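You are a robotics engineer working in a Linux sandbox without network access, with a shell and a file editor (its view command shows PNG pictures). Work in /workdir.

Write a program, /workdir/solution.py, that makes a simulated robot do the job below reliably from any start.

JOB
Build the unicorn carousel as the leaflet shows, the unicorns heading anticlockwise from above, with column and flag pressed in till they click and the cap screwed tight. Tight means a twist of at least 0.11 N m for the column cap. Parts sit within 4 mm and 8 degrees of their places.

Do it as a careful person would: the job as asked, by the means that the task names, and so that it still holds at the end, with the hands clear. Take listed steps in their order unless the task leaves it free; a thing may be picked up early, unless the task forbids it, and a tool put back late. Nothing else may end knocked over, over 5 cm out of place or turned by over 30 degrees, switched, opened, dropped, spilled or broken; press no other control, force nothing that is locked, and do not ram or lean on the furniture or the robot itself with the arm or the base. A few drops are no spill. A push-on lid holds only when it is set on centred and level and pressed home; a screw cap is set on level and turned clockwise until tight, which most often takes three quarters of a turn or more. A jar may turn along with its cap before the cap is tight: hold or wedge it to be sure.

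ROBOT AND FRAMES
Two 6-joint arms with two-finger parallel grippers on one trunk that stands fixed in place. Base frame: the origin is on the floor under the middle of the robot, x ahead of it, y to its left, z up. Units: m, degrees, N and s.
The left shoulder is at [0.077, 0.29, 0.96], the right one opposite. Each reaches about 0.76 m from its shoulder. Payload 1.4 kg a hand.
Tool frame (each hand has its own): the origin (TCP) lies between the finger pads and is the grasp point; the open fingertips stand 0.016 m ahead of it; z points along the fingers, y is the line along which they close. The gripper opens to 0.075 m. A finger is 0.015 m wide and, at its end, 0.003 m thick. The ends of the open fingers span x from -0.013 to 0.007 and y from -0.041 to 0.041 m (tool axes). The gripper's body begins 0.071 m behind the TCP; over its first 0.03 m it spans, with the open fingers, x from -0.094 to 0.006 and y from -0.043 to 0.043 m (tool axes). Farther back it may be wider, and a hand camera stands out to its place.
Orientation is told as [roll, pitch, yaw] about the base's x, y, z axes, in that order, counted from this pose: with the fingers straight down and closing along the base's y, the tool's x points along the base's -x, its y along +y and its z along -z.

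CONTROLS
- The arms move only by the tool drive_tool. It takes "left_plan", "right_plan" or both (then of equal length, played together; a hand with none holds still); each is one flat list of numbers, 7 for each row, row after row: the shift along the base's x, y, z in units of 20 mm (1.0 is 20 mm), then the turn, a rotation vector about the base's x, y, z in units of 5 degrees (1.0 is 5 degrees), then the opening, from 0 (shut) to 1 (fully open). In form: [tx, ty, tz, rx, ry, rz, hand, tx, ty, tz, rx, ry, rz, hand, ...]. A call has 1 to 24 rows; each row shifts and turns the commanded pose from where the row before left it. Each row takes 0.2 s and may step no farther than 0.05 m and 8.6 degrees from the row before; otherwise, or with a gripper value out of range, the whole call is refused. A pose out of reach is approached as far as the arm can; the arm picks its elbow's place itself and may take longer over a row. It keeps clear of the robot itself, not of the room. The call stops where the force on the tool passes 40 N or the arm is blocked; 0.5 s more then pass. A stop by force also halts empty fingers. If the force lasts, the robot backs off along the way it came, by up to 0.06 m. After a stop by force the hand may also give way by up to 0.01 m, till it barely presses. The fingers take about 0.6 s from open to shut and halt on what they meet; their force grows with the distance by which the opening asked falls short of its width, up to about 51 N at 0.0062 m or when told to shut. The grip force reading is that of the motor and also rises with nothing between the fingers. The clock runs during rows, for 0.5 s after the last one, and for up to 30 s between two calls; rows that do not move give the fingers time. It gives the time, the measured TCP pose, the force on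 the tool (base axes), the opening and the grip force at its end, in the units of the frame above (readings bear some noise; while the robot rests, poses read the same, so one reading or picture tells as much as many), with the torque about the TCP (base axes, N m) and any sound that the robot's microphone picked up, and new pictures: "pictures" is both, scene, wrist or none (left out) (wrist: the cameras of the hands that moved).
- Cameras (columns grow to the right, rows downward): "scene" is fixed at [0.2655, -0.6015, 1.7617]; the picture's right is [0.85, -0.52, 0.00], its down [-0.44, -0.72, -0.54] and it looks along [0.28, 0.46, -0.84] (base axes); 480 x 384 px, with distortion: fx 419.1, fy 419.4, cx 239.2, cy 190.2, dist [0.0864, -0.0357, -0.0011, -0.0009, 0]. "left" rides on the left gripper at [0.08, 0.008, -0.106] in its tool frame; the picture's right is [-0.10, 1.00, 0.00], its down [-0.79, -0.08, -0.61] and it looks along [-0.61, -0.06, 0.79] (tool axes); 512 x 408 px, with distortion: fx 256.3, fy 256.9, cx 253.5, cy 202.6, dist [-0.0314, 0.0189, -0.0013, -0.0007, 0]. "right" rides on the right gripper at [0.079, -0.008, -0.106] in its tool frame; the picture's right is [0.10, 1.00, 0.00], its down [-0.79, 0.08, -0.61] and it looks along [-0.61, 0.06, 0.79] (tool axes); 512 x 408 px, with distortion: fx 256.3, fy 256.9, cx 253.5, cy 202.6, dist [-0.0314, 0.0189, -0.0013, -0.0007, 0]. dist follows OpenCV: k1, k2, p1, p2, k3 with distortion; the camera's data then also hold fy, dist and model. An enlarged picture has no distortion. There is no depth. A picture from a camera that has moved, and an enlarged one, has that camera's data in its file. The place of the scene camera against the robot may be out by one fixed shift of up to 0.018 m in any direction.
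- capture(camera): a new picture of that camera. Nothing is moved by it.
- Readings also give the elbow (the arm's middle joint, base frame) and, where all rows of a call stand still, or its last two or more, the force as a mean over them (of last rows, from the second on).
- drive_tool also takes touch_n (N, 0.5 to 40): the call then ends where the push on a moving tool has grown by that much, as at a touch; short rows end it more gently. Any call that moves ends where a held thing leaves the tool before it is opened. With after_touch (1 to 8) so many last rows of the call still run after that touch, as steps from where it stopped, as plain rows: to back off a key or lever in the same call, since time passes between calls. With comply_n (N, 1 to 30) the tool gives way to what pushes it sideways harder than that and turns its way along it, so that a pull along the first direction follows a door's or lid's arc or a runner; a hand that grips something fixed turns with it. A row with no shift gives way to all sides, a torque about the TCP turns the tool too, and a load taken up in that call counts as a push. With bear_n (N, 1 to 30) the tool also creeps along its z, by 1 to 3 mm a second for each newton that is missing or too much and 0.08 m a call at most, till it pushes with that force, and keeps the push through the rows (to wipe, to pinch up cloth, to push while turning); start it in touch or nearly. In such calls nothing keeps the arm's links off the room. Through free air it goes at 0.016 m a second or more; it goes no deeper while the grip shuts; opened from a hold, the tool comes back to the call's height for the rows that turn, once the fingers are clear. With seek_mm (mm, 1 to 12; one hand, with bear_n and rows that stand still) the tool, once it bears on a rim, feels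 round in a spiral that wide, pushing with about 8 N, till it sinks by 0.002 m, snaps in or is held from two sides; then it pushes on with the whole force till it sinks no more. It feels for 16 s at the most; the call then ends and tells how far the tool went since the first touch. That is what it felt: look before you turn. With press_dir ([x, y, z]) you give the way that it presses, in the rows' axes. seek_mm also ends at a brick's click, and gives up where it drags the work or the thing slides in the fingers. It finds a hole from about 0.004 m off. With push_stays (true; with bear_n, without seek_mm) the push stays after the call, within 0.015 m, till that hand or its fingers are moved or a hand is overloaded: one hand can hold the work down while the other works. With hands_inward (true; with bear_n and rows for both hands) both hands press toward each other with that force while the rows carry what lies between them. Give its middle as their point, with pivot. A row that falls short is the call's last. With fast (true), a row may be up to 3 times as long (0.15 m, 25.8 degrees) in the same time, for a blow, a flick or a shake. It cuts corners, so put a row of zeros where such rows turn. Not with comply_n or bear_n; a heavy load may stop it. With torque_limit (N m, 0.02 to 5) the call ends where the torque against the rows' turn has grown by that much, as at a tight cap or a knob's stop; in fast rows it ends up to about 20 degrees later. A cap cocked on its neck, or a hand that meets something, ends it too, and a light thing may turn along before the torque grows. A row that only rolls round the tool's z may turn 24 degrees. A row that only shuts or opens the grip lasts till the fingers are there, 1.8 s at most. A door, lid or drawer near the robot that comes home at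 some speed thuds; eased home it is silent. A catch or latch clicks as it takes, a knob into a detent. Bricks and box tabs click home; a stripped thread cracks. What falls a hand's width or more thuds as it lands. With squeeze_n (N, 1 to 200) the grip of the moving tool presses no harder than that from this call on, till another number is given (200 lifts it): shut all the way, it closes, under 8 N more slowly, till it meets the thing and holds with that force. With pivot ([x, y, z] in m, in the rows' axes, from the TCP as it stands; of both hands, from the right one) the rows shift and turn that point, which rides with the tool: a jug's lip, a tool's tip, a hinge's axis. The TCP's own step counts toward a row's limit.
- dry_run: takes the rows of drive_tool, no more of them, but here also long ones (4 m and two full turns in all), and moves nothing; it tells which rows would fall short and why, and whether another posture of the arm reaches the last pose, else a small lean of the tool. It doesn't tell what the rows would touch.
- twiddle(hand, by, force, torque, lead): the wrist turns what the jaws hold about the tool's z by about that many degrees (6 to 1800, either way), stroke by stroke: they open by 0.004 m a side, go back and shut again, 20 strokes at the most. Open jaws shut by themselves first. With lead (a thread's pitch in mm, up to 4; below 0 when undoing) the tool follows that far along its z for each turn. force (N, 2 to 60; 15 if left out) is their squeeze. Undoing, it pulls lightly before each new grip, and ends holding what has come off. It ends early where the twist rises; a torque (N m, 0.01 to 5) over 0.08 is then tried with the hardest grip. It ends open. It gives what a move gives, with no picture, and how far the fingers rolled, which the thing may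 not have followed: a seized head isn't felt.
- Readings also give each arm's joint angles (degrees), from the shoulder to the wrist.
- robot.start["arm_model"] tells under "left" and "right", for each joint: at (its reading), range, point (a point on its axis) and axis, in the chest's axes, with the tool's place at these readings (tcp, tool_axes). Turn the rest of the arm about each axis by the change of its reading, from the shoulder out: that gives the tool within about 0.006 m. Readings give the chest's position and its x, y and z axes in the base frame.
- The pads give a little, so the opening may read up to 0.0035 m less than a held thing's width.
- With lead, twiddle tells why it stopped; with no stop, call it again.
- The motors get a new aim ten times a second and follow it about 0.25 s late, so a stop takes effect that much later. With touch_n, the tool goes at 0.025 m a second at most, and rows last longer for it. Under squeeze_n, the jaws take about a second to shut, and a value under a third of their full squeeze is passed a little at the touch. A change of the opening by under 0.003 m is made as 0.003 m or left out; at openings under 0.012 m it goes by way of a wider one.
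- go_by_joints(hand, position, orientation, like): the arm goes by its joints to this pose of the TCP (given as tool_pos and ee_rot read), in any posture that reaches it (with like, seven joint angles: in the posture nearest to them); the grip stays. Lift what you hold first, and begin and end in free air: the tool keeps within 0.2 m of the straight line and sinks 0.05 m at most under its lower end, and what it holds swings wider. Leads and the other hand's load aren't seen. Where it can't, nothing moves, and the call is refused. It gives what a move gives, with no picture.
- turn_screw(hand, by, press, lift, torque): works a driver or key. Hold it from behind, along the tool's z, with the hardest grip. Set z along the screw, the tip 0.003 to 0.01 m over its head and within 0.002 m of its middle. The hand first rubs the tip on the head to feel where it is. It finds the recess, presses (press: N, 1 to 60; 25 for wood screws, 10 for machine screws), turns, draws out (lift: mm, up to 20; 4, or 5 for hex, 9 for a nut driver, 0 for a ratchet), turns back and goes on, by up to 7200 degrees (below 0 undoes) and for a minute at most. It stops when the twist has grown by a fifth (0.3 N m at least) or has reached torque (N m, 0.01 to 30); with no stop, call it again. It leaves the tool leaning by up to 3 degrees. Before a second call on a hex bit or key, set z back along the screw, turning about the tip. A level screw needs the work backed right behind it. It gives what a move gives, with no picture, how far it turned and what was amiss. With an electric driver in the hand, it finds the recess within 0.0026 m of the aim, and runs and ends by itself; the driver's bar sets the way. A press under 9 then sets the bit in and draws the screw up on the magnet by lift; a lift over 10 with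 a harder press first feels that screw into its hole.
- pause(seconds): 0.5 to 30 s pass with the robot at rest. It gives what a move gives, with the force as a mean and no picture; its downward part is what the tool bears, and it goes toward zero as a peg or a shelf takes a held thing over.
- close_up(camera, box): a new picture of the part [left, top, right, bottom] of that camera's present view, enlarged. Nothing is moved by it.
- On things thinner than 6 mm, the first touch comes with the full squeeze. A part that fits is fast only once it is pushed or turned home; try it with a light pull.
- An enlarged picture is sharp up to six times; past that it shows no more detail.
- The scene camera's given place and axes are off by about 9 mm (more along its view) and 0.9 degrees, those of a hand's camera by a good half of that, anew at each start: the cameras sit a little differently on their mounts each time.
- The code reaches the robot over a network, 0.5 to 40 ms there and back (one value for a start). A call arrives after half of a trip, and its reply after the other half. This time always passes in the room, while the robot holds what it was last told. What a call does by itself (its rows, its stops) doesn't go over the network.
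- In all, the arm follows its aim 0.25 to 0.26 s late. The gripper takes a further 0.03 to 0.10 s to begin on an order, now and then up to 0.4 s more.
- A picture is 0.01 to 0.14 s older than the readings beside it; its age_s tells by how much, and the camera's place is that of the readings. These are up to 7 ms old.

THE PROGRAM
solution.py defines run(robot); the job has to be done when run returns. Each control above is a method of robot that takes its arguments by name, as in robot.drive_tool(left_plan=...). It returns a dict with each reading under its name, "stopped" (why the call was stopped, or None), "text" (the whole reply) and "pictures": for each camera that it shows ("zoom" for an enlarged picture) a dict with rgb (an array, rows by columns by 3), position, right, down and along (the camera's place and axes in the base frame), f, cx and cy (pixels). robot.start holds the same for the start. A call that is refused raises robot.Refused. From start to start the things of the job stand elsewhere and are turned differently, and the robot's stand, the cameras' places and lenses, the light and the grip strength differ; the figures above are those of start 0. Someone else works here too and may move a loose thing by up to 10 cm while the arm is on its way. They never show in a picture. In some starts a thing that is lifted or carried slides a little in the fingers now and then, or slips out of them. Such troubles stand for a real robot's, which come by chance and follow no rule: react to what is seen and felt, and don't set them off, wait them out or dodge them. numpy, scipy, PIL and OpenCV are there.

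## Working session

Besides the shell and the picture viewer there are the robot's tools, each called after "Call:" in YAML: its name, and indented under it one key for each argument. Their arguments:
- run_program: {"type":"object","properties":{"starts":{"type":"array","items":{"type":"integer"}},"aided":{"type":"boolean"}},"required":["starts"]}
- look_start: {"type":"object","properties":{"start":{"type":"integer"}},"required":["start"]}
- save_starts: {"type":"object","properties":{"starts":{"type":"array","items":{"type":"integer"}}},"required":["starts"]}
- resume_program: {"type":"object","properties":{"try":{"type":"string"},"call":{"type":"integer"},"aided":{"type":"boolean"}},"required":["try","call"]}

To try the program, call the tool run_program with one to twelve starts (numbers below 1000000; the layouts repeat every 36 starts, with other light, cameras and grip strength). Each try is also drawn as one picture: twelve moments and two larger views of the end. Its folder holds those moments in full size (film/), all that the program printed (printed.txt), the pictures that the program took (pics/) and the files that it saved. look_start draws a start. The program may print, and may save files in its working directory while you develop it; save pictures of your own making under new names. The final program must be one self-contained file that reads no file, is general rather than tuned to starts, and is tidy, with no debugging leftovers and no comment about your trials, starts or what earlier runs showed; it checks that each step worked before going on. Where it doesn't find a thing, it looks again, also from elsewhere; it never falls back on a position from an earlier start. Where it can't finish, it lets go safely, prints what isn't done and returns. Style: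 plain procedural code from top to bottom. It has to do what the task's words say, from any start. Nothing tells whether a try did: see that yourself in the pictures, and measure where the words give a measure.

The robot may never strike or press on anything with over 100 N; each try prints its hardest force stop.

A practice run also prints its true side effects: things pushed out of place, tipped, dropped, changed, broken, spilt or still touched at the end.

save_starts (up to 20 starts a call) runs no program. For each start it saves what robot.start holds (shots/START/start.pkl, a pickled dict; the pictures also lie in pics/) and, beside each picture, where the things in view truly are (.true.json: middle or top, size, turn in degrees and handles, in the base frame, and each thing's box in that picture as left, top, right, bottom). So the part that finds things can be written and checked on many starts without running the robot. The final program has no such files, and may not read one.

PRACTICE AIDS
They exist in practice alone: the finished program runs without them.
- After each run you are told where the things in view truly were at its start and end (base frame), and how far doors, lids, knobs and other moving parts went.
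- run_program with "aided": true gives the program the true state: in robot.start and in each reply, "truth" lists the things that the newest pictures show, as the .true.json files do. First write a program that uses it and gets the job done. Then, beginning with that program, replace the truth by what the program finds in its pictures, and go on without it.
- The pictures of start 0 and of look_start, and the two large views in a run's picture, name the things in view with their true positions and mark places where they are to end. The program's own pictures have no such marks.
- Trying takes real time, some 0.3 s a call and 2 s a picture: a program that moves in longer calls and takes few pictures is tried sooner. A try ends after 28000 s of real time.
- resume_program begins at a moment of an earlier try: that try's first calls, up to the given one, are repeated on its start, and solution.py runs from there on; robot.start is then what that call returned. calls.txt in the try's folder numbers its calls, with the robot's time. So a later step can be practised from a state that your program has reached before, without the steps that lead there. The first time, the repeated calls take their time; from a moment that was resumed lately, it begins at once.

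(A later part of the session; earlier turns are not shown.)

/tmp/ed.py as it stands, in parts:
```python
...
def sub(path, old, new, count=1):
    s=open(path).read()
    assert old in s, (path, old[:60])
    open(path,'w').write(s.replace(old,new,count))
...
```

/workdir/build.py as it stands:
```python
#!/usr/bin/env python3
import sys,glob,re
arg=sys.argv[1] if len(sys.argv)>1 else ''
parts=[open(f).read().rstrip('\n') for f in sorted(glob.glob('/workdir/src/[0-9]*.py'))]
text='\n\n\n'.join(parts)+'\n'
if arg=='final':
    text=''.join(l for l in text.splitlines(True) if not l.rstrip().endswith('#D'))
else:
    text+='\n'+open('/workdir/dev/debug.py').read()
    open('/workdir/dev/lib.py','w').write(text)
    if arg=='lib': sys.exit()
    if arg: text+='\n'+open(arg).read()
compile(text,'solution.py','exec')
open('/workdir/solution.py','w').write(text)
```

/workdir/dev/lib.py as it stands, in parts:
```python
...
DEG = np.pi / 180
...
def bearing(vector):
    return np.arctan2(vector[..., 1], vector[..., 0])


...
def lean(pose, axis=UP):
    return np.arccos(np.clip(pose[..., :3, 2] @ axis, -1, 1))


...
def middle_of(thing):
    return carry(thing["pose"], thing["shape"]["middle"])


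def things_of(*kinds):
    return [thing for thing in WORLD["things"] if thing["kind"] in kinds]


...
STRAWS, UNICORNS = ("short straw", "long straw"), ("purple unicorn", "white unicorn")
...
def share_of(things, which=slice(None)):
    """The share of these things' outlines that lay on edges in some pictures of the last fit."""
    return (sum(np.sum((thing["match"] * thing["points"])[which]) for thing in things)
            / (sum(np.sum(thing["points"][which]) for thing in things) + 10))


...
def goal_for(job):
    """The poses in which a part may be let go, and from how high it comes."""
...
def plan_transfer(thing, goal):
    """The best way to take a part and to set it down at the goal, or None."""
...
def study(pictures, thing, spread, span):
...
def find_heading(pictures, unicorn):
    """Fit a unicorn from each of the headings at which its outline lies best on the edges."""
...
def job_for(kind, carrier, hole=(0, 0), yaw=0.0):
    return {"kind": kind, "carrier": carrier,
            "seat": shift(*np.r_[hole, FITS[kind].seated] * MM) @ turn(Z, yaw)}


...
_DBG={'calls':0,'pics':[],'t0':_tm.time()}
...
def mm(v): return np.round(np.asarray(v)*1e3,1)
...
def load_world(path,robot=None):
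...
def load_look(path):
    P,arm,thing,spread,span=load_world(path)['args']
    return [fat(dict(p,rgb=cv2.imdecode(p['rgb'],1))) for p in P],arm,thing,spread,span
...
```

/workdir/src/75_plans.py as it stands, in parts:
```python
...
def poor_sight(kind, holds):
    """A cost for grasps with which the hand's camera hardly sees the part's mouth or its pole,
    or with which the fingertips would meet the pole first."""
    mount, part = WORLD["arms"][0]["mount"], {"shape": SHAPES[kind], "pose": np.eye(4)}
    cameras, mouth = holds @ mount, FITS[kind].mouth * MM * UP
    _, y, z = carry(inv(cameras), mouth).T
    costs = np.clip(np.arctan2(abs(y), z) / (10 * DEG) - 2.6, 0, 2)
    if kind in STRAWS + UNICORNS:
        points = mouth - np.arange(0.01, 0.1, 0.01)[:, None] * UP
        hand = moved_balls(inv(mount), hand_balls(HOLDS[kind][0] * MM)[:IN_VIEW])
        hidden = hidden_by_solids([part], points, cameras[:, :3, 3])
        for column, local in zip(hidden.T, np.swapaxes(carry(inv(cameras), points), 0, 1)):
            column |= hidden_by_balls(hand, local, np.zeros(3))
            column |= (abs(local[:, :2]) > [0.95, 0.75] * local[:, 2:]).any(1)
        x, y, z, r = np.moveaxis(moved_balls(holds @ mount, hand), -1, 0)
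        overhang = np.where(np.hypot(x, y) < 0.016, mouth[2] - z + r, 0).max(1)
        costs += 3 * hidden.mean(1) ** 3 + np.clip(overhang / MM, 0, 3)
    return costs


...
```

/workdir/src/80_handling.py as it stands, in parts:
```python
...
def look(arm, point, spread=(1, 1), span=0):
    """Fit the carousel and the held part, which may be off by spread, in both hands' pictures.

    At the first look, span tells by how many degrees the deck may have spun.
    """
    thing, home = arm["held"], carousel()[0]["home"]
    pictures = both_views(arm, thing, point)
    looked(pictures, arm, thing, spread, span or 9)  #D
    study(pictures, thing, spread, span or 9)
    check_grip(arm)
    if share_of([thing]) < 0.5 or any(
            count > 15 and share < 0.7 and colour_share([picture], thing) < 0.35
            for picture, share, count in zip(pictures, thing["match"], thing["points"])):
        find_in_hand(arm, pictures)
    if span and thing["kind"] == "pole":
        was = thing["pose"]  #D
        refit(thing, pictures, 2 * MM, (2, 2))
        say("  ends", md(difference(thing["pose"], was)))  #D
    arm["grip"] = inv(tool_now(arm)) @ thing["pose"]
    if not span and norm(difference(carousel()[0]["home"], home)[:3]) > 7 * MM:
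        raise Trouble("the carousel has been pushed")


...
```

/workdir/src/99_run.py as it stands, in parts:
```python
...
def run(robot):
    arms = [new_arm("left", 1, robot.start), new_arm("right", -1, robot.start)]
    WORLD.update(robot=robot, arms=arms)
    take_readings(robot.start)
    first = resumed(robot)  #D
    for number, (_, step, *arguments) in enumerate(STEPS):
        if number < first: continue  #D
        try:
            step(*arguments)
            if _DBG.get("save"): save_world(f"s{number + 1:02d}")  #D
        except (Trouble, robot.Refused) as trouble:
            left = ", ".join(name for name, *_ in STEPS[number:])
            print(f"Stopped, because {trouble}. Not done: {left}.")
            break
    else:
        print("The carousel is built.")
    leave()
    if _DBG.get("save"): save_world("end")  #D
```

View /tmp/a.png

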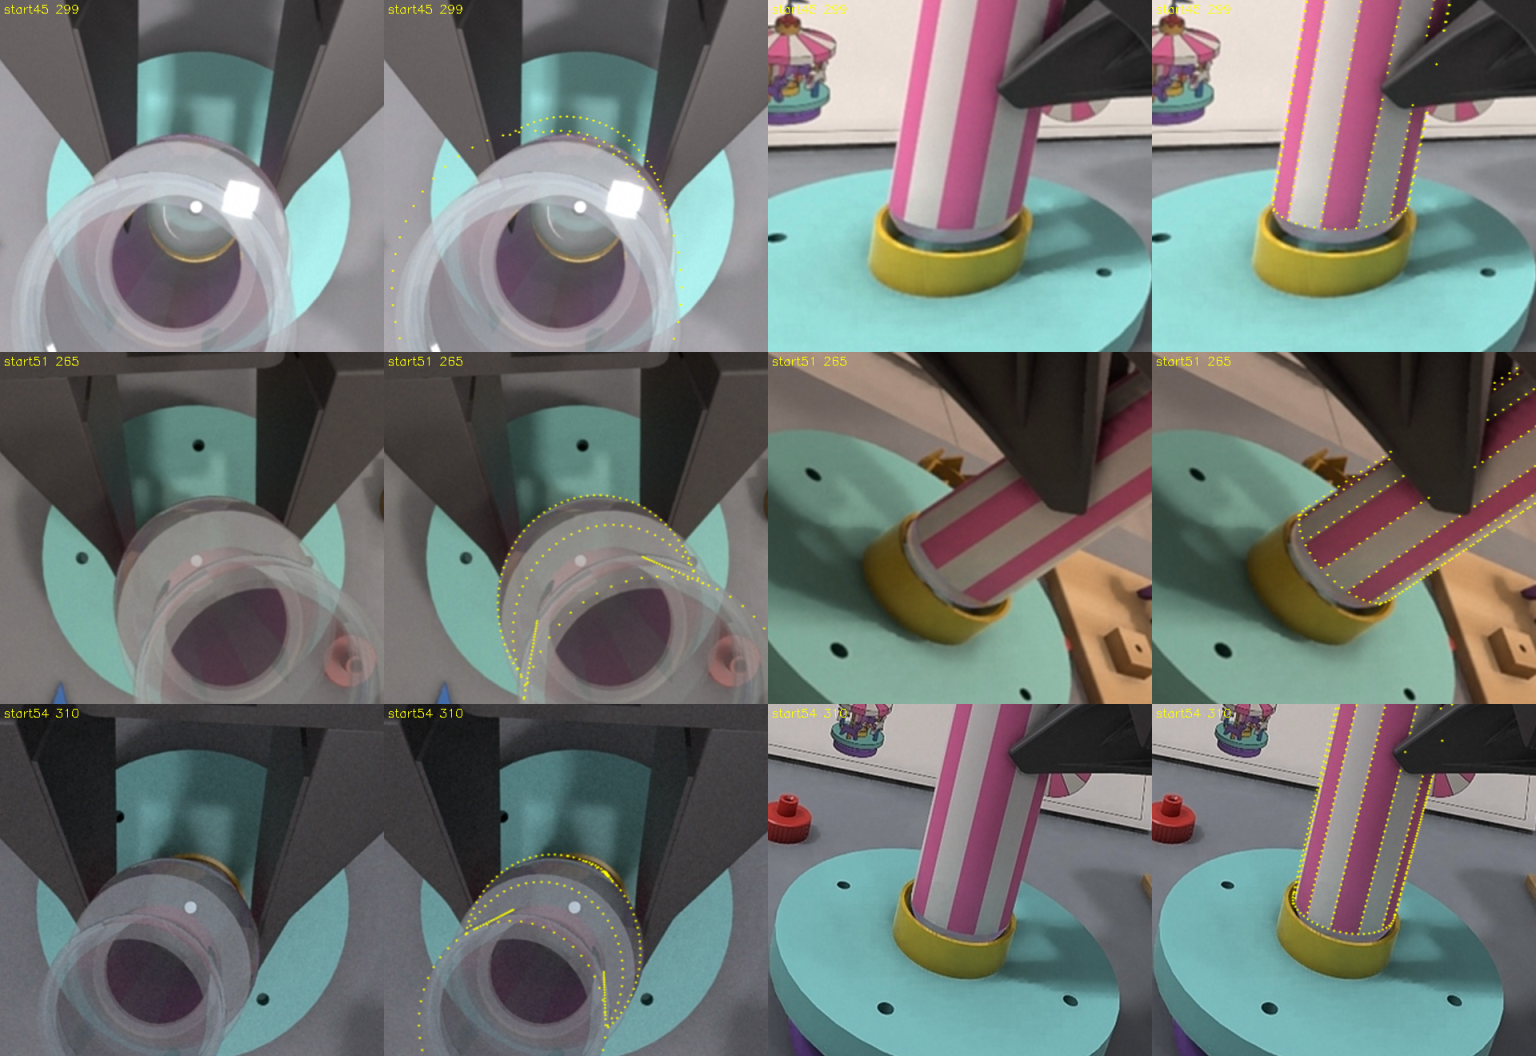

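```bash
cd /workdir; python3 - <<'EOF'
import sys; sys.path.insert(0,'/workdir/dev')
from ed import sub
sub('/workdir/src/75_plans.py','''    if kind in STRAWS + UNICORNS:
        points = mouth''','''    if kind == "column":                                  # from above, its neck hides all of it
        costs += 4 * np.exp(-(norm(cameras[:, :2, 3], axis=1) / 0.045) ** 4)
    if kind in STRAWS + UNICORNS:
        points = mouth''')
sub('/workdir/src/80_handling.py','''    if share_of([thing]) < 0.5 or any(
''','''    if share_of([thing]) < 0.5 or thing["kind"] != "column" and any(
''')
sub('/workdir/src/99_run.py','''        except (Trouble, robot.Refused) as trouble:
''','''        except Exception as trouble:                      # whatever it is, the hands must let go
            __import__("traceback").print_exc()  #D
''')
EOF
cat src/87_headings.py; cat src/85_turning.py; ls runs/072_start46/looks | tail -3; ./lg 072_start46 'xxx' 170 | tail -12
```

```text
# ---------------------------------------------------------------------- the unicorns' headings

def view_unicorns():
    """Look under the canopy with both hands and find how far each unicorn is turned on its pole."""
    unicorns, centre = things_of(*UNICORNS), carry(carousel()[0]["pose"], 0.085 * UP)
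    points, pictures = np.vstack([carry(one["pose"], COAT * MM) for one in unicorns]), []
    for arm in WORLD["arms"]:
        park(other(arm))
        postures = viewpoints(arm, centre, 0.09, (0.22, 0.4), (0, 22))
        pictures += [snap(arm, centre, 0.1)
                     for _ in tour(arm, postures, points, things_of("column", "canopy"), 2, 0.3)]
    looked(pictures, arm, None, None, 90)  #D
    for span in (90, 6):
        study(pictures, None, None, span)
    for unicorn in unicorns:
        find_heading(pictures, unicorn)


def find_heading(pictures, unicorn):
    """Fit a unicorn from each of the headings at which its outline lies best on the edges."""
    place, scores = unicorn["carrier"]["pose"] @ shift(*unicorn["seat"][:3, 3]), []
    poses = place @ turn(Z, np.arange(-64, 65, 4) * DEG)
    for unicorn["pose"] in poses:
        edges = []
        for picture in pictures:
            _, spots, normals = drawn(picture, unicorn)
            x, y = np.round(spots).astype(int).T + SLIDE
            edges.extend(edge_maps(picture)[directions(normals), y, x])
        scores.append(sum(edges) / (len(edges) + 20))
    share = refine(unicorn, pictures, poses[np.argsort(scores)[-3:]], 1.5 * MM, (0.7, (2, 2, 5)))
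    say("heading", unicorn["kind"], f"share {share:.2f}", unicorn["points"], md(difference(unicorn["pose"], place)))  #D
    if share > 0.5:
        yaw = bearing((inv(place) @ unicorn["pose"])[:3, 0])
        unicorn["seat"] = shift(*unicorn["seat"][:3, 3]) @ turn(Z, yaw)
    ride()


def plan_nudge(unicorn, count=3000):
    """A cost, an arm and a pose in the frame of the unicorn's pole, in which the shut fingertips
    have pushed its head or its tail, whichever stands out, back in line."""
    yaw, fingers = bearing(unicorn["seat"][:3, 0]), hand_balls(0.0)[:2 * len(FINGER)]
    skew, dip, roll = RANDOM.uniform((-35, 0, -112), (35, 35, 112), (count, 3)).T * DEG
    holds = (shift(-np.sign(yaw) * 17 * MM * np.cos(yaw), 0, unicorn["seat"][2, 3] + 24 * MM)
             @ hand_pose(np.pi / 2 + skew, np.pi / 2 - dip) @ turn(Z, roll) @ shift(z=-14 * MM))
    holds[:, 1, 3] -= (carry(holds, fingers[:, :3])[..., 1] + fingers[:, 3]).max(1) + 5.6 * MM
    tools, best = unicorn["carrier"]["pose"] @ holds, (np.inf, None, None)
    for arm in WORLD["arms"]:
        joints = solve_joints(arm["root"], tools)
        costs = awkwardness(joints) + abs(skew)
        good = cheapest(costs + RANDOM.uniform(0, 1, count), 500)
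        others = all_but(unicorn, unicorn["carrier"])
        costs = costs[good] + crowding(arm, joints[good], 0.0, others)
        for i in cheapest(costs, 5):
            if costs[i] < best[0] and way_out(arm, tools[good[i]], 0, WORLD["things"]) is not None:
                best = (costs[i], arm, holds[good[i]])
    return best


def nudge(unicorn, arm, hold):
    pole = unicorn["carrier"]
    park(other(arm))
    approach(arm, pole["pose"] @ hold, 0.0, 10)
    before = unicorn["pose"]
    share = refine(unicorn, [snap(arm, middle_of(unicorn), 0.07)], [before], 5 * MM, (2.5, 1.5))
    say("nudge", arm["side"], f"share {share:.2f}", md(difference(unicorn["pose"], before)))  #D
    tool = shift(*(unicorn["pose"] - before)[:3, 3] * (share > 0.45)) @ pole["pose"] @ hold
    glide(arm, tool, 0.005)
    settle(arm, tool, 14 * MM * UP, gauge_for(0.8, 3), 2)
    say("  nudged", md(difference(tool_now(arm), tool)), arm["wrench"])  #D
    draw_back(arm, WORLD["things"])
    set_jaws(arm, 0.04)


def line_up(unicorn):
    """Nudge a unicorn back in line or, while the cap is free, spin it to where that can be done."""
    options = []
    for spin in [0] if things_of("crown")[0]["placed"] else np.arange(-150, 181, 30) * DEG:
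        spin_model(spin)
        cost, arm, hold = plan_nudge(unicorn)
        options.append((cost + 2 * (abs(spin) > DEG) + abs(spin) / np.pi, spin, arm, hold))
        spin_model(-spin)
    cost, spin, arm, hold = min(options, key=lambda option: option[0])
    say("line up", unicorn["kind"], f"{cost:.1f}", dg(spin), np.array([one[0] for one in options]))  #D
    if arm is None:
        raise Trouble("a unicorn that has turned is out of reach")
    if abs(spin) > DEG:
        spin_deck(spin)
    else:
        nudge(unicorn, arm, hold)


def check_headings():
    """The unicorns sit loosely, so the work on the carousel may have turned some of them."""
    for _ in range(8):
        try:
            view_unicorns()
            unicorn = min(things_of(*UNICORNS), key=lambda one: one["seat"][0, 0])
            if unicorn["seat"][0, 0] > np.cos(5 * DEG):
                return
            line_up(unicorn)
        except Trouble as trouble:
            say("MISHAP", trouble)  #D
            free_hands()
    if things_of("flag")[0]["placed"]:
        raise Trouble("a unicorn stays out of line")
# ------------------------------------------------------------------------ turning about the axis

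STEP = 5 * DEG
LEAD = 3.2 * MM / (2 * np.pi)                 # the cap's way down for each radian
TWIST, ENOUGH = 0.165, 0.14                   # N m aimed at and accepted; 0.11 is asked
FELT = 0.05                                   # N m that stand out from the readings' noise


def arcs(arm, point, opening, obstacles, wanted):
    """The best run of tool poses, STEP apart and anticlockwise, in which the fingertips grip an
    upright axis at a point; gives its cost, too."""
    headings = bearing(point - arm["root"][:3, 3]) + np.arange(-30, 31) * STEP
    best = (np.inf, None)
    for tilt in np.arange(0, 71, 10) * DEG:
        tools = (shift(*point) @ hand_pose(headings, np.full(len(headings), tilt))
                 @ shift(-3 * MM, 0, -7 * MM))
        joints = solve_joints(arm["root"], tools)
        costs = awkwardness(joints)
        good = np.isfinite(costs)
        costs[good] += crowding(arm, joints[good], opening, obstacles)
        for length in range(3, min(int(abs(wanted) / STEP) + 2, 37)):
            runs = np.lib.stride_tricks.sliding_window_view(costs, length + 1).max(1)
            cost = runs.min() + 0.6 * np.ceil(abs(wanted) / STEP / length - 0.01)
            if cost < best[0]:
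                best = (cost, tools[runs.argmin():][:length + 1])
    return best


def stroke(arm, tools):
    """Turn what stands between the jaws along a run of tool poses; gives by how much."""
    set_jaws(arm, 0)
    if not 0.02 < arm["width"] < 0.035:
        raise Trouble("the hand is not holding the column's top")
    start = tool_now(arm)
    follow(arm, solve_joints(arm["root"], tools[1:]), 0.011, learn=False)
    angle = difference(tool_now(arm), start)[5]
    say("stroke", arm["side"], dg(angle), mm(arm["width"]), md(difference(tool_now(arm), tools[-1])))  #D
    return angle


def spin_deck(angle):
    """Turn the deck, with all that is on it, by the column's neck or by the cap on that."""
    column, capped = things_of("column")[0], things_of("cap")[0]["placed"]
    neck, opening = carry(column["pose"], (158 if capped else 146) * MM * UP), 0.043
    options = [(*arcs(arm, neck, opening, WORLD["things"], angle), arm) for arm in WORLD["arms"]]
    _, tools, arm = min(options, key=lambda option: option[0])
    if tools is None:
        raise Trouble("the deck cannot be turned")
    tools = tools[::int(np.sign(angle))]
    park(other(arm))
    approach(arm, tools[0], opening, 8)
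    glide(arm, tools[0])
    while True:
        run = tools[:round(abs(angle) / STEP) + 1]
        settle(arm, run[0], np.zeros(3), ROUGH, 2)
        turned = stroke(arm, run)
        spin_model(turned)
        angle -= turned
        set_jaws(arm, opening)
        if abs(angle) < 2 * STEP:
            break
        follow(arm, solve_joints(arm["root"], run[::-1][1:]), 0.02)
    draw_back(arm, WORLD["things"])


def rim_grips(arm):
    """Tool poses in which the fingertips pinch the deck's rim from above and below; best first."""
    around, skew, dip = RANDOM.uniform((0, -25, 10), (360, 25, 25), (4000, 3)).T * DEG
    tools = (things_of("deck")[0]["pose"] @ turn(Z, around) @ shift(75 * MM, 0, 7.5 * MM)
             @ turn(Z, np.pi + skew) @ turn(Y, np.pi / 2 + dip)
             @ turn(Z, RANDOM.choice([-90, 90], len(dip)) * DEG)
             @ shift(-1.5 * MM, 0, (7.5 * np.sin(dip) - 9) * MM))
    joints = solve_joints(arm["root"], tools)
    costs = awkwardness(joints) + 2 * dip + abs(skew)
    good = cheapest(costs, 600)
    costs = costs[good] + crowding(arm, joints[good], 0.028, WORLD["things"])
    return [(costs[i], tools[good[i]]) for i in cheapest(costs, 12)]


def plan_screwing(point, chance):
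    """The arm that is to turn the cap, its strokes, and the pose in which the other one holds.

    Chance has a say in the choice, so that a plan that has failed is not simply repeated.
    """
    best = (np.inf, None, None, None)
    for holder, bias in zip(WORLD["arms"], RANDOM.uniform(0, chance, 2)):
        for cost, tool in rim_grips(holder):
            busy = arm_things(holder, solve_joints(holder["root"], tool))
            more, tools = arcs(other(holder), point, 0.044, WORLD["things"] + [
                {**one, "kind": "arm"} for one in busy], 2 * np.pi)
            cost += more + bias + RANDOM.uniform(0, chance)
            if cost < best[0] and way_out(holder, tool, 0.028, WORLD["things"]) is not None:
                best = (cost, other(holder), tools, tool)
    if best[1] is None:
        raise Trouble("the cap cannot be reached for screwing")
    say("screwing", best[1]["side"], f"{best[0]:.1f}", len(best[2]), dg(np.arccos(-best[2][0, 2, 2])))  #D
    return best[1:]


def moment_about(arm, point, count):
    """The mean of some readings of the moment about the upright through a point of the tool."""
    wrenches = [arm["wrench"]]
    for _ in range(count - 1):
        take_readings(WORLD["robot"].pause(seconds=0.5))
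        _DBG["calls"] += 1  #D
        wrenches.append(arm["wrench"])
    wrench = np.mean(wrenches, 0)
    return wrench[5] - np.cross(tool_now(arm)[:3, :3] @ point, wrench[:3])[2]


def sight(arm, part, neighbour):
    """Fit two parts of the carousel in this hand's picture alone, so in its arm's own frame."""
    pictures, relative = [snap(arm, middle_of(part), 0.09)], inv(part["pose"]) @ neighbour["pose"]
    looked(pictures, arm, part, neighbour, 0)  #D
    beliefs = [near(part, 3, 0.7), near(neighbour, (0.5, 0.5, 1.5), 0.7, relative, part)]
    fit(pictures, [([part], 8 * MM)], beliefs)
    fit(pictures, [([part, neighbour], 0)], beliefs)
    say("sight", arm["side"], f"{share_of([part]):.2f} {share_of([neighbour]):.2f}", part["points"], neighbour["points"], md(difference(part["pose"], beliefs[0][2])), mm((inv(neighbour["pose"]) @ part["pose"])[:3, 3]))  #D
    if share_of([part]) < 0.45:
        raise Trouble(f"the {part['kind']} is not where it was")


def pinch_rim(arm, hold):
    """Pinch the deck's rim, anew if it has crept away; hold is counted from the deck's middle."""
    base, deck = carousel()[0], things_of("deck")[0]
    sight(arm, deck, base)
    tool = shift(*deck["pose"][:3, 3]) @ hold
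    base["pose"] = base["home"] = shift(*base["pose"][:2, 3], TABLE)
    ride()
    error = difference(tool @ shift(z=12 * MM), tool_now(arm) @ shift(z=12 * MM))
    say("pinch", md(error), mm(arm["width"]))  #D
    if arm["opening"] or norm(error[:2]) > 2.5 * MM:
        set_jaws(arm, 0.028)
        glide(arm, tool)
        settle(arm, tool, 12 * MM * UP, gauge_for((1, 1, 0.6), 2), 4)
        set_jaws(arm, 0)
    if not 0.01 < arm["width"] < 0.02:
        raise Trouble("the hand is not holding the deck's rim")


def find_cap(arm):
    """Where this hand is to take the cap; also notes how far down that has been screwed."""
    canopy, cap = things_of("canopy")[0], things_of("cap")[0]
    sight(arm, cap, canopy)
    point = carry(cap["pose"], 9.5 * MM * UP)
    height = carry(canopy["seat"] @ inv(canopy["pose"]), cap["pose"][:3, 3])[2]
    cap["seat"][2, 3] = np.clip(height, 149 * MM, 156 * MM)
    ride()
    say("cap at", mm(height))  #D
    return point


def screw_stroke(arm, tools, point, force, idle=(), wary=False):
    """Turn along a run of tool poses, pressing on a point, till the twist is up or stays high.

    Gives rows of the step's number, the moment read and the twist. The joints' friction shows in
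    the moments, so what such rows of idle strokes tell is taken off. It turns three steps at a
    time while no twist is felt.
    """
    path = solve_joints(arm["root"], shift(z=-np.arange(len(tools)) * STEP * LEAD) @ tools)
    ways, axis = ways_along(path), carry(inv(tools[0]), point)
    step, readings, strain = 0, [], [0.0] if wary else []
    while step < len(ways) and len(strain) < 8 and sum(strain[-1:]) < TWIST:
        rows = []
        for k in range(step, min(step + (1 if strain else 3), len(ways))):
            give = give_for(arm, path[k + 1], axis, -force * min(k / 2 + 0.5, 1) * UP,
                            -sum(strain[-1:]) * UP)
            rows += [command_for(arm, joints, ways[k]) + give
                     for joints in (path[k:k + 2].mean(0), path[k + 1])]
        drive(arm, rows)
        step, friction = k + 1, np.inf
        if idle:
            steps, moments, _ = np.transpose(idle)
            friction = np.average(moments, weights=np.exp(-((steps - step) / 3) ** 2))
        doubtful = strain or moment_about(arm, axis, 1) - friction > FELT
        moment = moment_about(arm, axis, 5 if doubtful else 1 if idle else 3)
        readings.append((step, moment, moment - friction))
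        strain = strain + [moment - friction] if moment - friction > FELT else []
    drive(arm, [command_for(arm, path[step], np.zeros(6)) + give * part for part in (0.6, 0.3, 0)])
    say("twists", *[f"{k}:{1000 * (t if idle else m):.0f}" for k, m, t in readings], mm(arm["width"]))  #D
    return readings


def shut_on_cap(arm):
    set_jaws(arm, 0)
    if abs(arm["width"] / MM - HOLDS["cap"][0]) > 4:
        raise Trouble("the hand is not holding the cap properly")


def click_again(arm, tools):
    """Press the column, which has popped out of its catch, back in by the cap."""
    joints = solve_joints(arm["root"], tools)
    give = give_for(arm, joints, np.zeros(3), -20 * UP)
    best = np.argmin(norm(give, axis=1) / (10 * DEG) + awkwardness(joints + 0.7 * give))
    follow(arm, joints[:best + 1], 0.025)
    for force in FITS["column"].forces:
        settle(arm, tools[best], np.zeros(3), ROUGH, 2)
        shut_on_cap(arm)
        press(arm, 7 * MM * UP, force)
        set_jaws(arm, 0.044)
        if WORLD["clicked"]:
            return follow(arm, joints[best::-1], 0.025)
    raise Trouble("the column does not click in again")


def screw_cap(attempt):
    """Hold the deck by its rim and turn the cap till it takes enough twist."""
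    deck, cap = things_of("deck")[0], things_of("cap")[0]
    planned = carry(cap["pose"], 6 * MM * UP)
    arm, tools, hold = plan_screwing(planned, 3 * attempt)
    holder, tools = other(arm), shift(*-planned) @ tools[::-1]
    park(arm)
    approach(holder, hold, 0.028, 7)
    hold = shift(*-deck["pose"][:3, 3]) @ hold
    pinch_rim(holder, hold)
    above = shift(*carry(cap["pose"], 12 * MM * UP)) @ tools[0]
    approach(arm, above, 0.044, 30)
    glide(arm, above)
    idle, force, turned, twist = [], 3.5, 0, 0
    while force < 7 and turned < 1200 * DEG:
        point = find_cap(arm)
        run = shift(*point) @ tools
        if not WORLD["clicked"]:
            set_jaws(holder, 0.028)
            click_again(arm, run)
            pinch_rim(holder, hold)
            continue
        settle(arm, run[0], np.zeros(3), ROUGH, 2)
        if not idle:
            idle = screw_stroke(arm, run, point, 0)
            follow(arm, solve_joints(arm["root"], run[::-1]), 0.025)
            continue
        shut_on_cap(arm)
        readings = screw_stroke(arm, run, point, force, idle, twist > FELT)
        set_jaws(arm, 0.044)
        steps, _, twist = readings[-1]
        turned += steps * STEP
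        cap["seat"][2, 3] -= steps * STEP * LEAD
        if twist > ENOUGH and WORLD["clicked"]:
            break
        force += 1.5 * (steps < len(run) - 1)
        idle += readings if twist < FELT else []
        follow(arm, solve_joints(arm["root"], run[steps::-1]), 0.025)
        pinch_rim(holder, hold)
    ride()
    let_go(arm, cap)
    set_jaws(holder, 0.028)
    draw_back(holder, WORLD["things"])
    if twist < ENOUGH or cap["seat"][2, 3] > 153 * MM or not WORLD["clicked"]:
        raise Trouble("the cap does not get tight")
1051.pkl
1052.pkl
1092.pkl
[1036|1982] sight right 0.87 0.78 [203] [131] [-0.3 -0.1 -0.1][ 0.04 -1.27  0.03] [-0.2  0.  31.7]
[1036|1982] pinch [ 1.8 -0.3  0.4][ 0.02  1.48 -0.52] 15.8
[1037|1982] sight left 0.85 0.68 [88] [216] [-5.2  0.5  1.1][ 0.14 -0.36 -0.  ] [ 0.6  0.3 59.5]
[1037|1982] cap at 150.8
[1047|2002] twists 3:5 6:-14 9:35 12:-13 15:19 18:20 21:-9 24:-2 31.2
[1051|2012] sight right 0.88 0.80 [201] [131] [-0.4 -0.1  0.2][ 0.1  -1.31  0.03] [-0.3 -0.  31.8]
[1051|2012] pinch [ 2.1 -0.4  0.5][-0.02  1.4  -0.57] 15.8
[1052|2012] sight left 0.87 0.67 [88] [222] [-5.5  0.7  1.1][ 0.15 -0.43 -0.  ] [ 0.5  0.5 58.4]
[1052|2012] cap at 149.7
[1076|2042] twists 3:50 6:108 7:157 8:162 9:191 31.5
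[1081|2051] saved s11
[1092|2076]   axle 0.83 0.87 [561 500 525 555] base [-1.   0.4 -0.7][-0.08 -0.16  0.  ] cam [ 0.3 -0.4 -0.1][-0.02 -0.11  0.  ] deck [ 0.35 -0.02]
```

```bash
cd /workdir; ./build.py lib; cat > dev/h2.py <<'EOF'
import sys,os,time,glob,resource
from lib import *
from lib import _DBG
import lib
_DBG['draw']=0;_DBG['looks']=0;lib.say=lambda *a: print(*a) if a[0] in('heading','  spin found') else None
for r in ('46','51','40','45'):
    f=sorted(glob.glob(f'/workdir/runs/072_start{r}/looks/*.pkl'))[-1]
    P,arm,thing,spread,span=load_look(f);t=time.time()
    print(r,len(P),span)
    for span in (90,6): study(P,None,None,span)
    for u in things_of(*UNICORNS):
        find_heading(P,u)
        print('    ',np.round(middle_of(u)*1000), round(bearing(u['pose'][:3,0])/DEG))
    print(time.time()-t, resource.getrusage(0).ru_maxrss//1024)
EOF
./py h2.py
```

```text
46 4 90
  spin found -5 [ 142.  122.   91. -478.]
heading purple unicorn share 0.71 [ 54  10 160 151] [-0.3  0.1 -0.5][0.06 0.26 2.53]
     [453. -43. 821.] 21
heading white unicorn share 0.73 [ 95 121  72 131] [-0.1 -0.  -0.2][ 0.77 -0.44 -0.7 ]
     [487.  29. 842.] 108
heading purple unicorn share 0.67 [186 151  31  42] [ 0.  -0.2 -0.2][-0.39 -0.21 -1.38]
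     [415.  62. 821.] -162
heading white unicorn share 0.66 [168  69 121  99] [-0.1 -0.3 -0. ][0.44 0.53 0.57]
     [381.  -9. 842.] -71
12.222824335098267 318
51 4 90
  spin found -10 [  62.   59.   16. -449.]
heading purple unicorn share 0.66 [121 173  45  42] [ 0.   0.  -0.2][-1.79  0.97  0.34]
     [402. 175. 821.] 153
heading white unicorn share 0.71 [ 28  95 174 128] [ 0.1 -0.3 -1.1][ 1.67 -0.02  2.38]
     [428. 101. 843.] 65
heading purple unicorn share 0.67 [ 31  36 150 199] [-0.1 -0.7 -1.4][ 0.9  -0.97 -3.35]
     [353.  75. 823.] -31
heading white unicorn share 0.68 [164 123  67 112] [-0.2 -0.4 -0.8][2.02 0.09 0.2 ]
     [328. 150. 843.] -117
12.169570446014404 326
40 4 90
  spin found -7 [ 137.  126.   99. -489.]
heading purple unicorn share 0.76 [ 80  55 149  43] [-0.1  0.  -0.4][ 0.19 -0.05  3.07]
     [541.  80. 822.] 38
heading white unicorn share 0.72 [198 141 158 143] [ 0.5 -0.2  0.3][ 0.63  0.86 -0.61]
     [462.  87. 842.] -55
heading purple unicorn share 0.71 [118 194  30 150] [-0.  -0.4 -0.1][-1.07 -0.52  0.05]
     [475. 170. 821.] -145
heading white unicorn share 0.70 [ 27 112  52  72] [ 0.1  0.1 -0.1][ 0.97 -0.51  0.78]
     [553. 158. 842.] 126
12.123400926589966 328
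45 4 90
  spin found -18 [  41.   37.   12. -385.]
heading purple unicorn share 0.71 [143 186 104 152] [ 0.3 -0.1 -0.8][-0.15 -0.06  0.72]
     [426.   3. 822.] -98
heading white unicorn share 0.69 [ 12  98 166  67] [ 0.3 -0.2 -0.2][-0.21  0.03  1.25]
     [474. -60. 842.] -8
heading purple unicorn share 0.60 [111  59  52  31] [ 0.3  0.  -0.2][-0.7   0.02  1.8 ]
     [537. -13. 822.] 83
heading white unicorn share 0.68 [210 130  47 122] [ 0.3 -0.2  0. ][-0.49 -0.28  0.84]
     [490.  51. 842.] 172
12.057264804840088 328
```

```bash
cd /workdir; cat dev/debug.py | head -90; cat build.py; df -h /workdir | tail -1
```

```text
import pickle as _pk, time as _tm, os as _os
np.set_printoptions(precision=2,suppress=True,linewidth=170)
_DBG={'calls':0,'pics':[],'t0':_tm.time()}
def say(*a):
    with open('log.txt','a') as f: print(f"[{_DBG['calls']}|{WORLD.get('reply',{}).get('clock',0):.0f}]",*a,file=f)
def trace(arm,plan,reply):
    _DBG['calls']+=1
    if [l for l in reply['text'].splitlines() if not l.startswith(('left_','right_','chest','clock','stops so')) and 'allow a turn' not in l]: say('EVENT',arm['side'],[l for l in reply['text'].splitlines() if not l.startswith(('left_','right_','chest','clock','stops so')) and 'allow a turn' not in l])
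def mm(v): return np.round(np.asarray(v)*1e3,1)
def dg(v): return np.round(np.asarray(v)/DEG,2)
def md(v): return f'{mm(v[:3])}{dg(v[3:])}'
def radial(arm,v):
    u=unit((arm['held']['pose'][:3,3]-arm['root'][:3,3])[:2]);return mm([v@u,v@[-u[1],u[0]]])
def keep(name,obj): _pk.dump(obj,open(name+'.pkl','wb'))
def load(path): return _pk.load(open(path,'rb'))
def slim(p): return {**{k:p[k] for k in ('rgb','f','centre','hands')},'pose':p['pose'].copy(),'side':p['arm']['side'] if 'arm' in p else p['side'],'n':p.get('n',-1),'scale':p.get('scale',p['f']/.4),'loads':[dict(kind=l['kind'],pose=l['pose'].copy()) for l in p.get('loads',[])]}
def fat(p):
    p=dict(p);p['smooth']=cv2.GaussianBlur(p['rgb'].astype(np.float32),(0,0),.8);p['pose']=p['pose'].copy();p.setdefault('scale',p['f']/.4);p['loads']=[dict(l,shape=SHAPES[l['kind']]) for l in p.get('loads',[])]
    for a in WORLD['arms']:
        if a['side']==p['side']: p['arm']=a
    return p
def snapped(p,told):
    _DBG['calls']+=1;p['n']=_DBG['calls'];a=p['arm']
    p['drift']=difference(standing(told['position'],told['along'],told['right']),tool_pose(a['stand'],a['read'])@a['given mount'])
    if _DBG.get('keep'): _DBG['pics'].append(dict(slim(p),tag=_DBG.get('tag')))
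def overlay(p,things,z=1.5,text=''):
    im=cv2.resize(p['rgb'],None,fx=z,fy=z,interpolation=cv2.INTER_CUBIC)
    for k,t in enumerate(things):
        for x in drawn(p,t)[1]: cv2.circle(im,tuple(np.round(((x+.5)*z-.5)*16).astype(int).tolist()),13,[(255,255,0),(0,255,0),(0,255,255),(255,0,0)][k%4],-1,cv2.LINE_AA,4)
    im=np.ascontiguousarray(im[::-1,::-1]);cv2.putText(im,text,(4,16),0,.5,(255,255,0),1,cv2.LINE_AA)
    return im
def fitted(pictures,ts,cues):
    _DBG['cues']=cues
    if _DBG.get('draw'):
        _os.makedirs('fit',exist_ok=True)
        for i,p in enumerate(pictures):
            cv2.imwrite(f"fit/{p.get('n',0):04d}.jpg",overlay(p,ts,1,f"{p.get('n')} "+' '.join(f"{t['kind'][:3]}{t['match'][i]*100:.0f}" for t in ts))[:,:,::-1])
def grid(ims,cols=3,scale=1,out='/tmp/a.png'):
    ims=[cv2.resize(np.ascontiguousarray(i),None,fx=scale,fy=scale,interpolation=cv2.INTER_CUBIC if scale>1 else cv2.INTER_AREA) for i in ims]
    h=max(i.shape[0] for i in ims);w=max(i.shape[1] for i in ims);M=np.zeros(((len(ims)+cols-1)//cols*h,cols*w,3),np.uint8)
    for k,i in enumerate(ims): M[k//cols*h:k//cols*h+i.shape[0],k%cols*w:k%cols*w+i.shape[1]]=i
    cv2.imwrite(out,M[:,:,::-1])
def begin(robot):
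    WORLD['robot']=robot;WORLD['arms']=[new_arm('left',1,robot.start),new_arm('right',-1,robot.start)];take_readings(robot.start)
def save_world(name):
    shapes=bare();keep(name,dict(arms=WORLD['arms'],things=WORLD['things'],extra={k:v for k,v in WORLD.items() if k not in ('robot','arms','things','reply','tiles','calibration')}));say('saved',name)
    for t,s in zip(WORLD['things'],shapes): t['shape']=s
def load_world(path,robot=None):
    D=load(path);WORLD.update(D['extra']);WORLD['arms']=D['arms'];WORLD['things']=D['things']
    if things_of('room'):
        things_of('room')[0]['kind']='stand';new_thing('walls',shift(*things_of('base')[0]['pose'][:2,3],TABLE))
    for t in D['things']: t['shape']=SHAPES[t['kind']];t.setdefault('lean',np.eye(4));t.setdefault('squash',np.eye(4))
    things_of('base')[0].setdefault('home',shift(*things_of('base')[0]['pose'][:2,3],TABLE))
    if 'middle' not in D['extra']: WORLD['middle']=things_of('base')[0]['pose'][:2,3];WORLD['clicked']=any(t['placed'] for t in things_of('column'))
    for a in D['arms']: a.setdefault('lost',False)
    if robot: WORLD['robot']=robot;take_readings(robot.start)
    return D
def bare():
    shapes=[t.pop('shape') for t in WORLD['things']]
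    return shapes
def looked(pictures,arm,thing,spread,span):
    if not _DBG.get('looks'): return
    _os.makedirs('looks',exist_ok=True);shapes=bare()
    P=[dict(slim(p),rgb=cv2.imencode('.jpg',p['rgb'],[cv2.IMWRITE_JPEG_QUALITY,97])[1]) for p in pictures]
    keep(f"looks/{_DBG['calls']:04d}",dict(arms=WORLD['arms'],things=WORLD['things'],extra=dict(built=WORLD.get('built',[])),args=(P,arm,thing,spread,span)))
    for t,s in zip(WORLD['things'],shapes): t['shape']=s
def load_look(path):
    P,arm,thing,spread,span=load_world(path)['args']
    return [fat(dict(p,rgb=cv2.imdecode(p['rgb'],1))) for p in P],arm,thing,spread,span
def tell(tag,arm=None,names=('roof flag','column cap','striped column','carousel deck','carousel base')):
    T=WORLD['robot'].capture(camera='scene');_DBG['calls']+=1;L=T.get('truth')
    if L is None: return
    L=L['things'] if isinstance(L,dict) else L
    d={t['name']:t for t in L}
    say(tag,*[f"{n[-4:]} {np.round(np.array(d[n]['centre'])*1000).astype(int)} {d[n]['yaw']} t{d[n].get('tilt')}" for n in names if n in d])
def resumed(robot):
    if 'from' not in _DBG: return 0
    load_world('/workdir/runs/'+_DBG['from'][0]+'.pkl',robot);_DBG.get('fix',lambda:0)()
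    return _DBG['from'][1]
_DBG['looks']=1;_DBG['save']=1;_DBG['draw']=1

_new_arm=new_arm
def new_arm(side,sign,start):
    if 'from' not in _DBG: return _new_arm(side,sign,start)
    return dict([a for a in load('/workdir/runs/'+_DBG['from'][0]+'.pkl')['arms'] if a['side']==side][0],held=None)
#!/usr/bin/env python3
import sys,glob,re
arg=sys.argv[1] if len(sys.argv)>1 else ''
parts=[open(f).read().rstrip('\n') for f in sorted(glob.glob('/workdir/src/[0-9]*.py'))]
text='\n\n\n'.join(parts)+'\n'
if arg=='final':
    text=''.join(l for l in text.splitlines(True) if not l.rstrip().endswith('#D'))
else:
    text+='\n'+open('/workdir/dev/debug.py').read()
    open('/workdir/dev/lib.py','w').write(text)
    if arg=='lib': sys.exit()
    if arg: text+='\n'+open(arg).read()
compile(text,'solution.py','exec')
open('/workdir/solution.py','w').write(text)
/dev/vda        252G  9.1G   73G  12% /
```

```bash
cd /workdir; sed -i "s/_DBG\['looks'\]=1;_DBG\['save'\]=1;_DBG\['draw'\]=1/_DBG['looks']=1;_DBG['save']=1;_DBG['draw']=0/" dev/debug.py; ./build.py; cat > dev/t55.py <<'EOF'
from lib import *
from lib import _DBG
import lib
_DBG['draw']=0;_DBG['looks']=0; lib.say=print
for r in ('072_start45','072_start51','072_start54','072_start38','072_start40','072_start46'):
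    load_world(f'../runs/{r}/s04.pkl')
    col=things_of('column')[0]; job=job_for('column',things_of('deck')[0])
    for k in range(2):
        p=plan_transfer(col,goal_for(job))
        if p:
            c=(p['hold']@p['arm']['mount'])[:3,3]
            print(r,round(lean(col['pose'])/DEG),'cam',mm(norm(c[:2])),'z',p['hold'][:3,2],'x',p['hold'][:3,0],mm(p['hold'][2,3]))
        else: print(r,None)
EOF
./py t55.py
```

```text
plan column right 3.7
072_start45 91 cam 53.9 z [-0.1   0.88 -0.47] x [-0.06  0.47  0.88] 104.0
plan column right 3.8
072_start45 91 cam 53.2 z [-0.08  0.87 -0.49] x [-0.05  0.49  0.87] 106.3
plan column left 2.5
072_start51 90 cam 74.8 z [-0.05 -0.93 -0.37] x [-0.02 -0.37  0.93] 73.8
plan column left 2.5
072_start51 90 cam 78.7 z [-0.06 -0.94 -0.34] x [-0.02 -0.34  0.94] 88.8
plan column right 2.5
072_start54 88 cam 84.5 z [-0.1  -0.93 -0.37] x [-0.04 -0.36  0.93] 85.0
plan column right 2.5
072_start54 88 cam 84.1 z [-0.06 -0.94 -0.34] x [-0.02 -0.34  0.94] 94.3
072_start38 None
072_start38 None
plan column right 17.5
072_start40 84 cam 45.8 z [ 0.14 -0.81 -0.57] x [ 0.1  -0.56  0.82] 54.8
plan column right 15.9
072_start40 84 cam 51.5 z [ 0.19 -0.81 -0.56] x [ 0.12 -0.54  0.83] 71.7
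plan column right 1.6
072_start46 90 cam 135.0 z [-0.05 -0.79 -0.62] x [ 0.04  0.61 -0.79] 65.8
plan column right 1.7
072_start46 90 cam 139.6 z [-0.07 -0.81 -0.58] x [ 0.05  0.58 -0.81] 55.8
```

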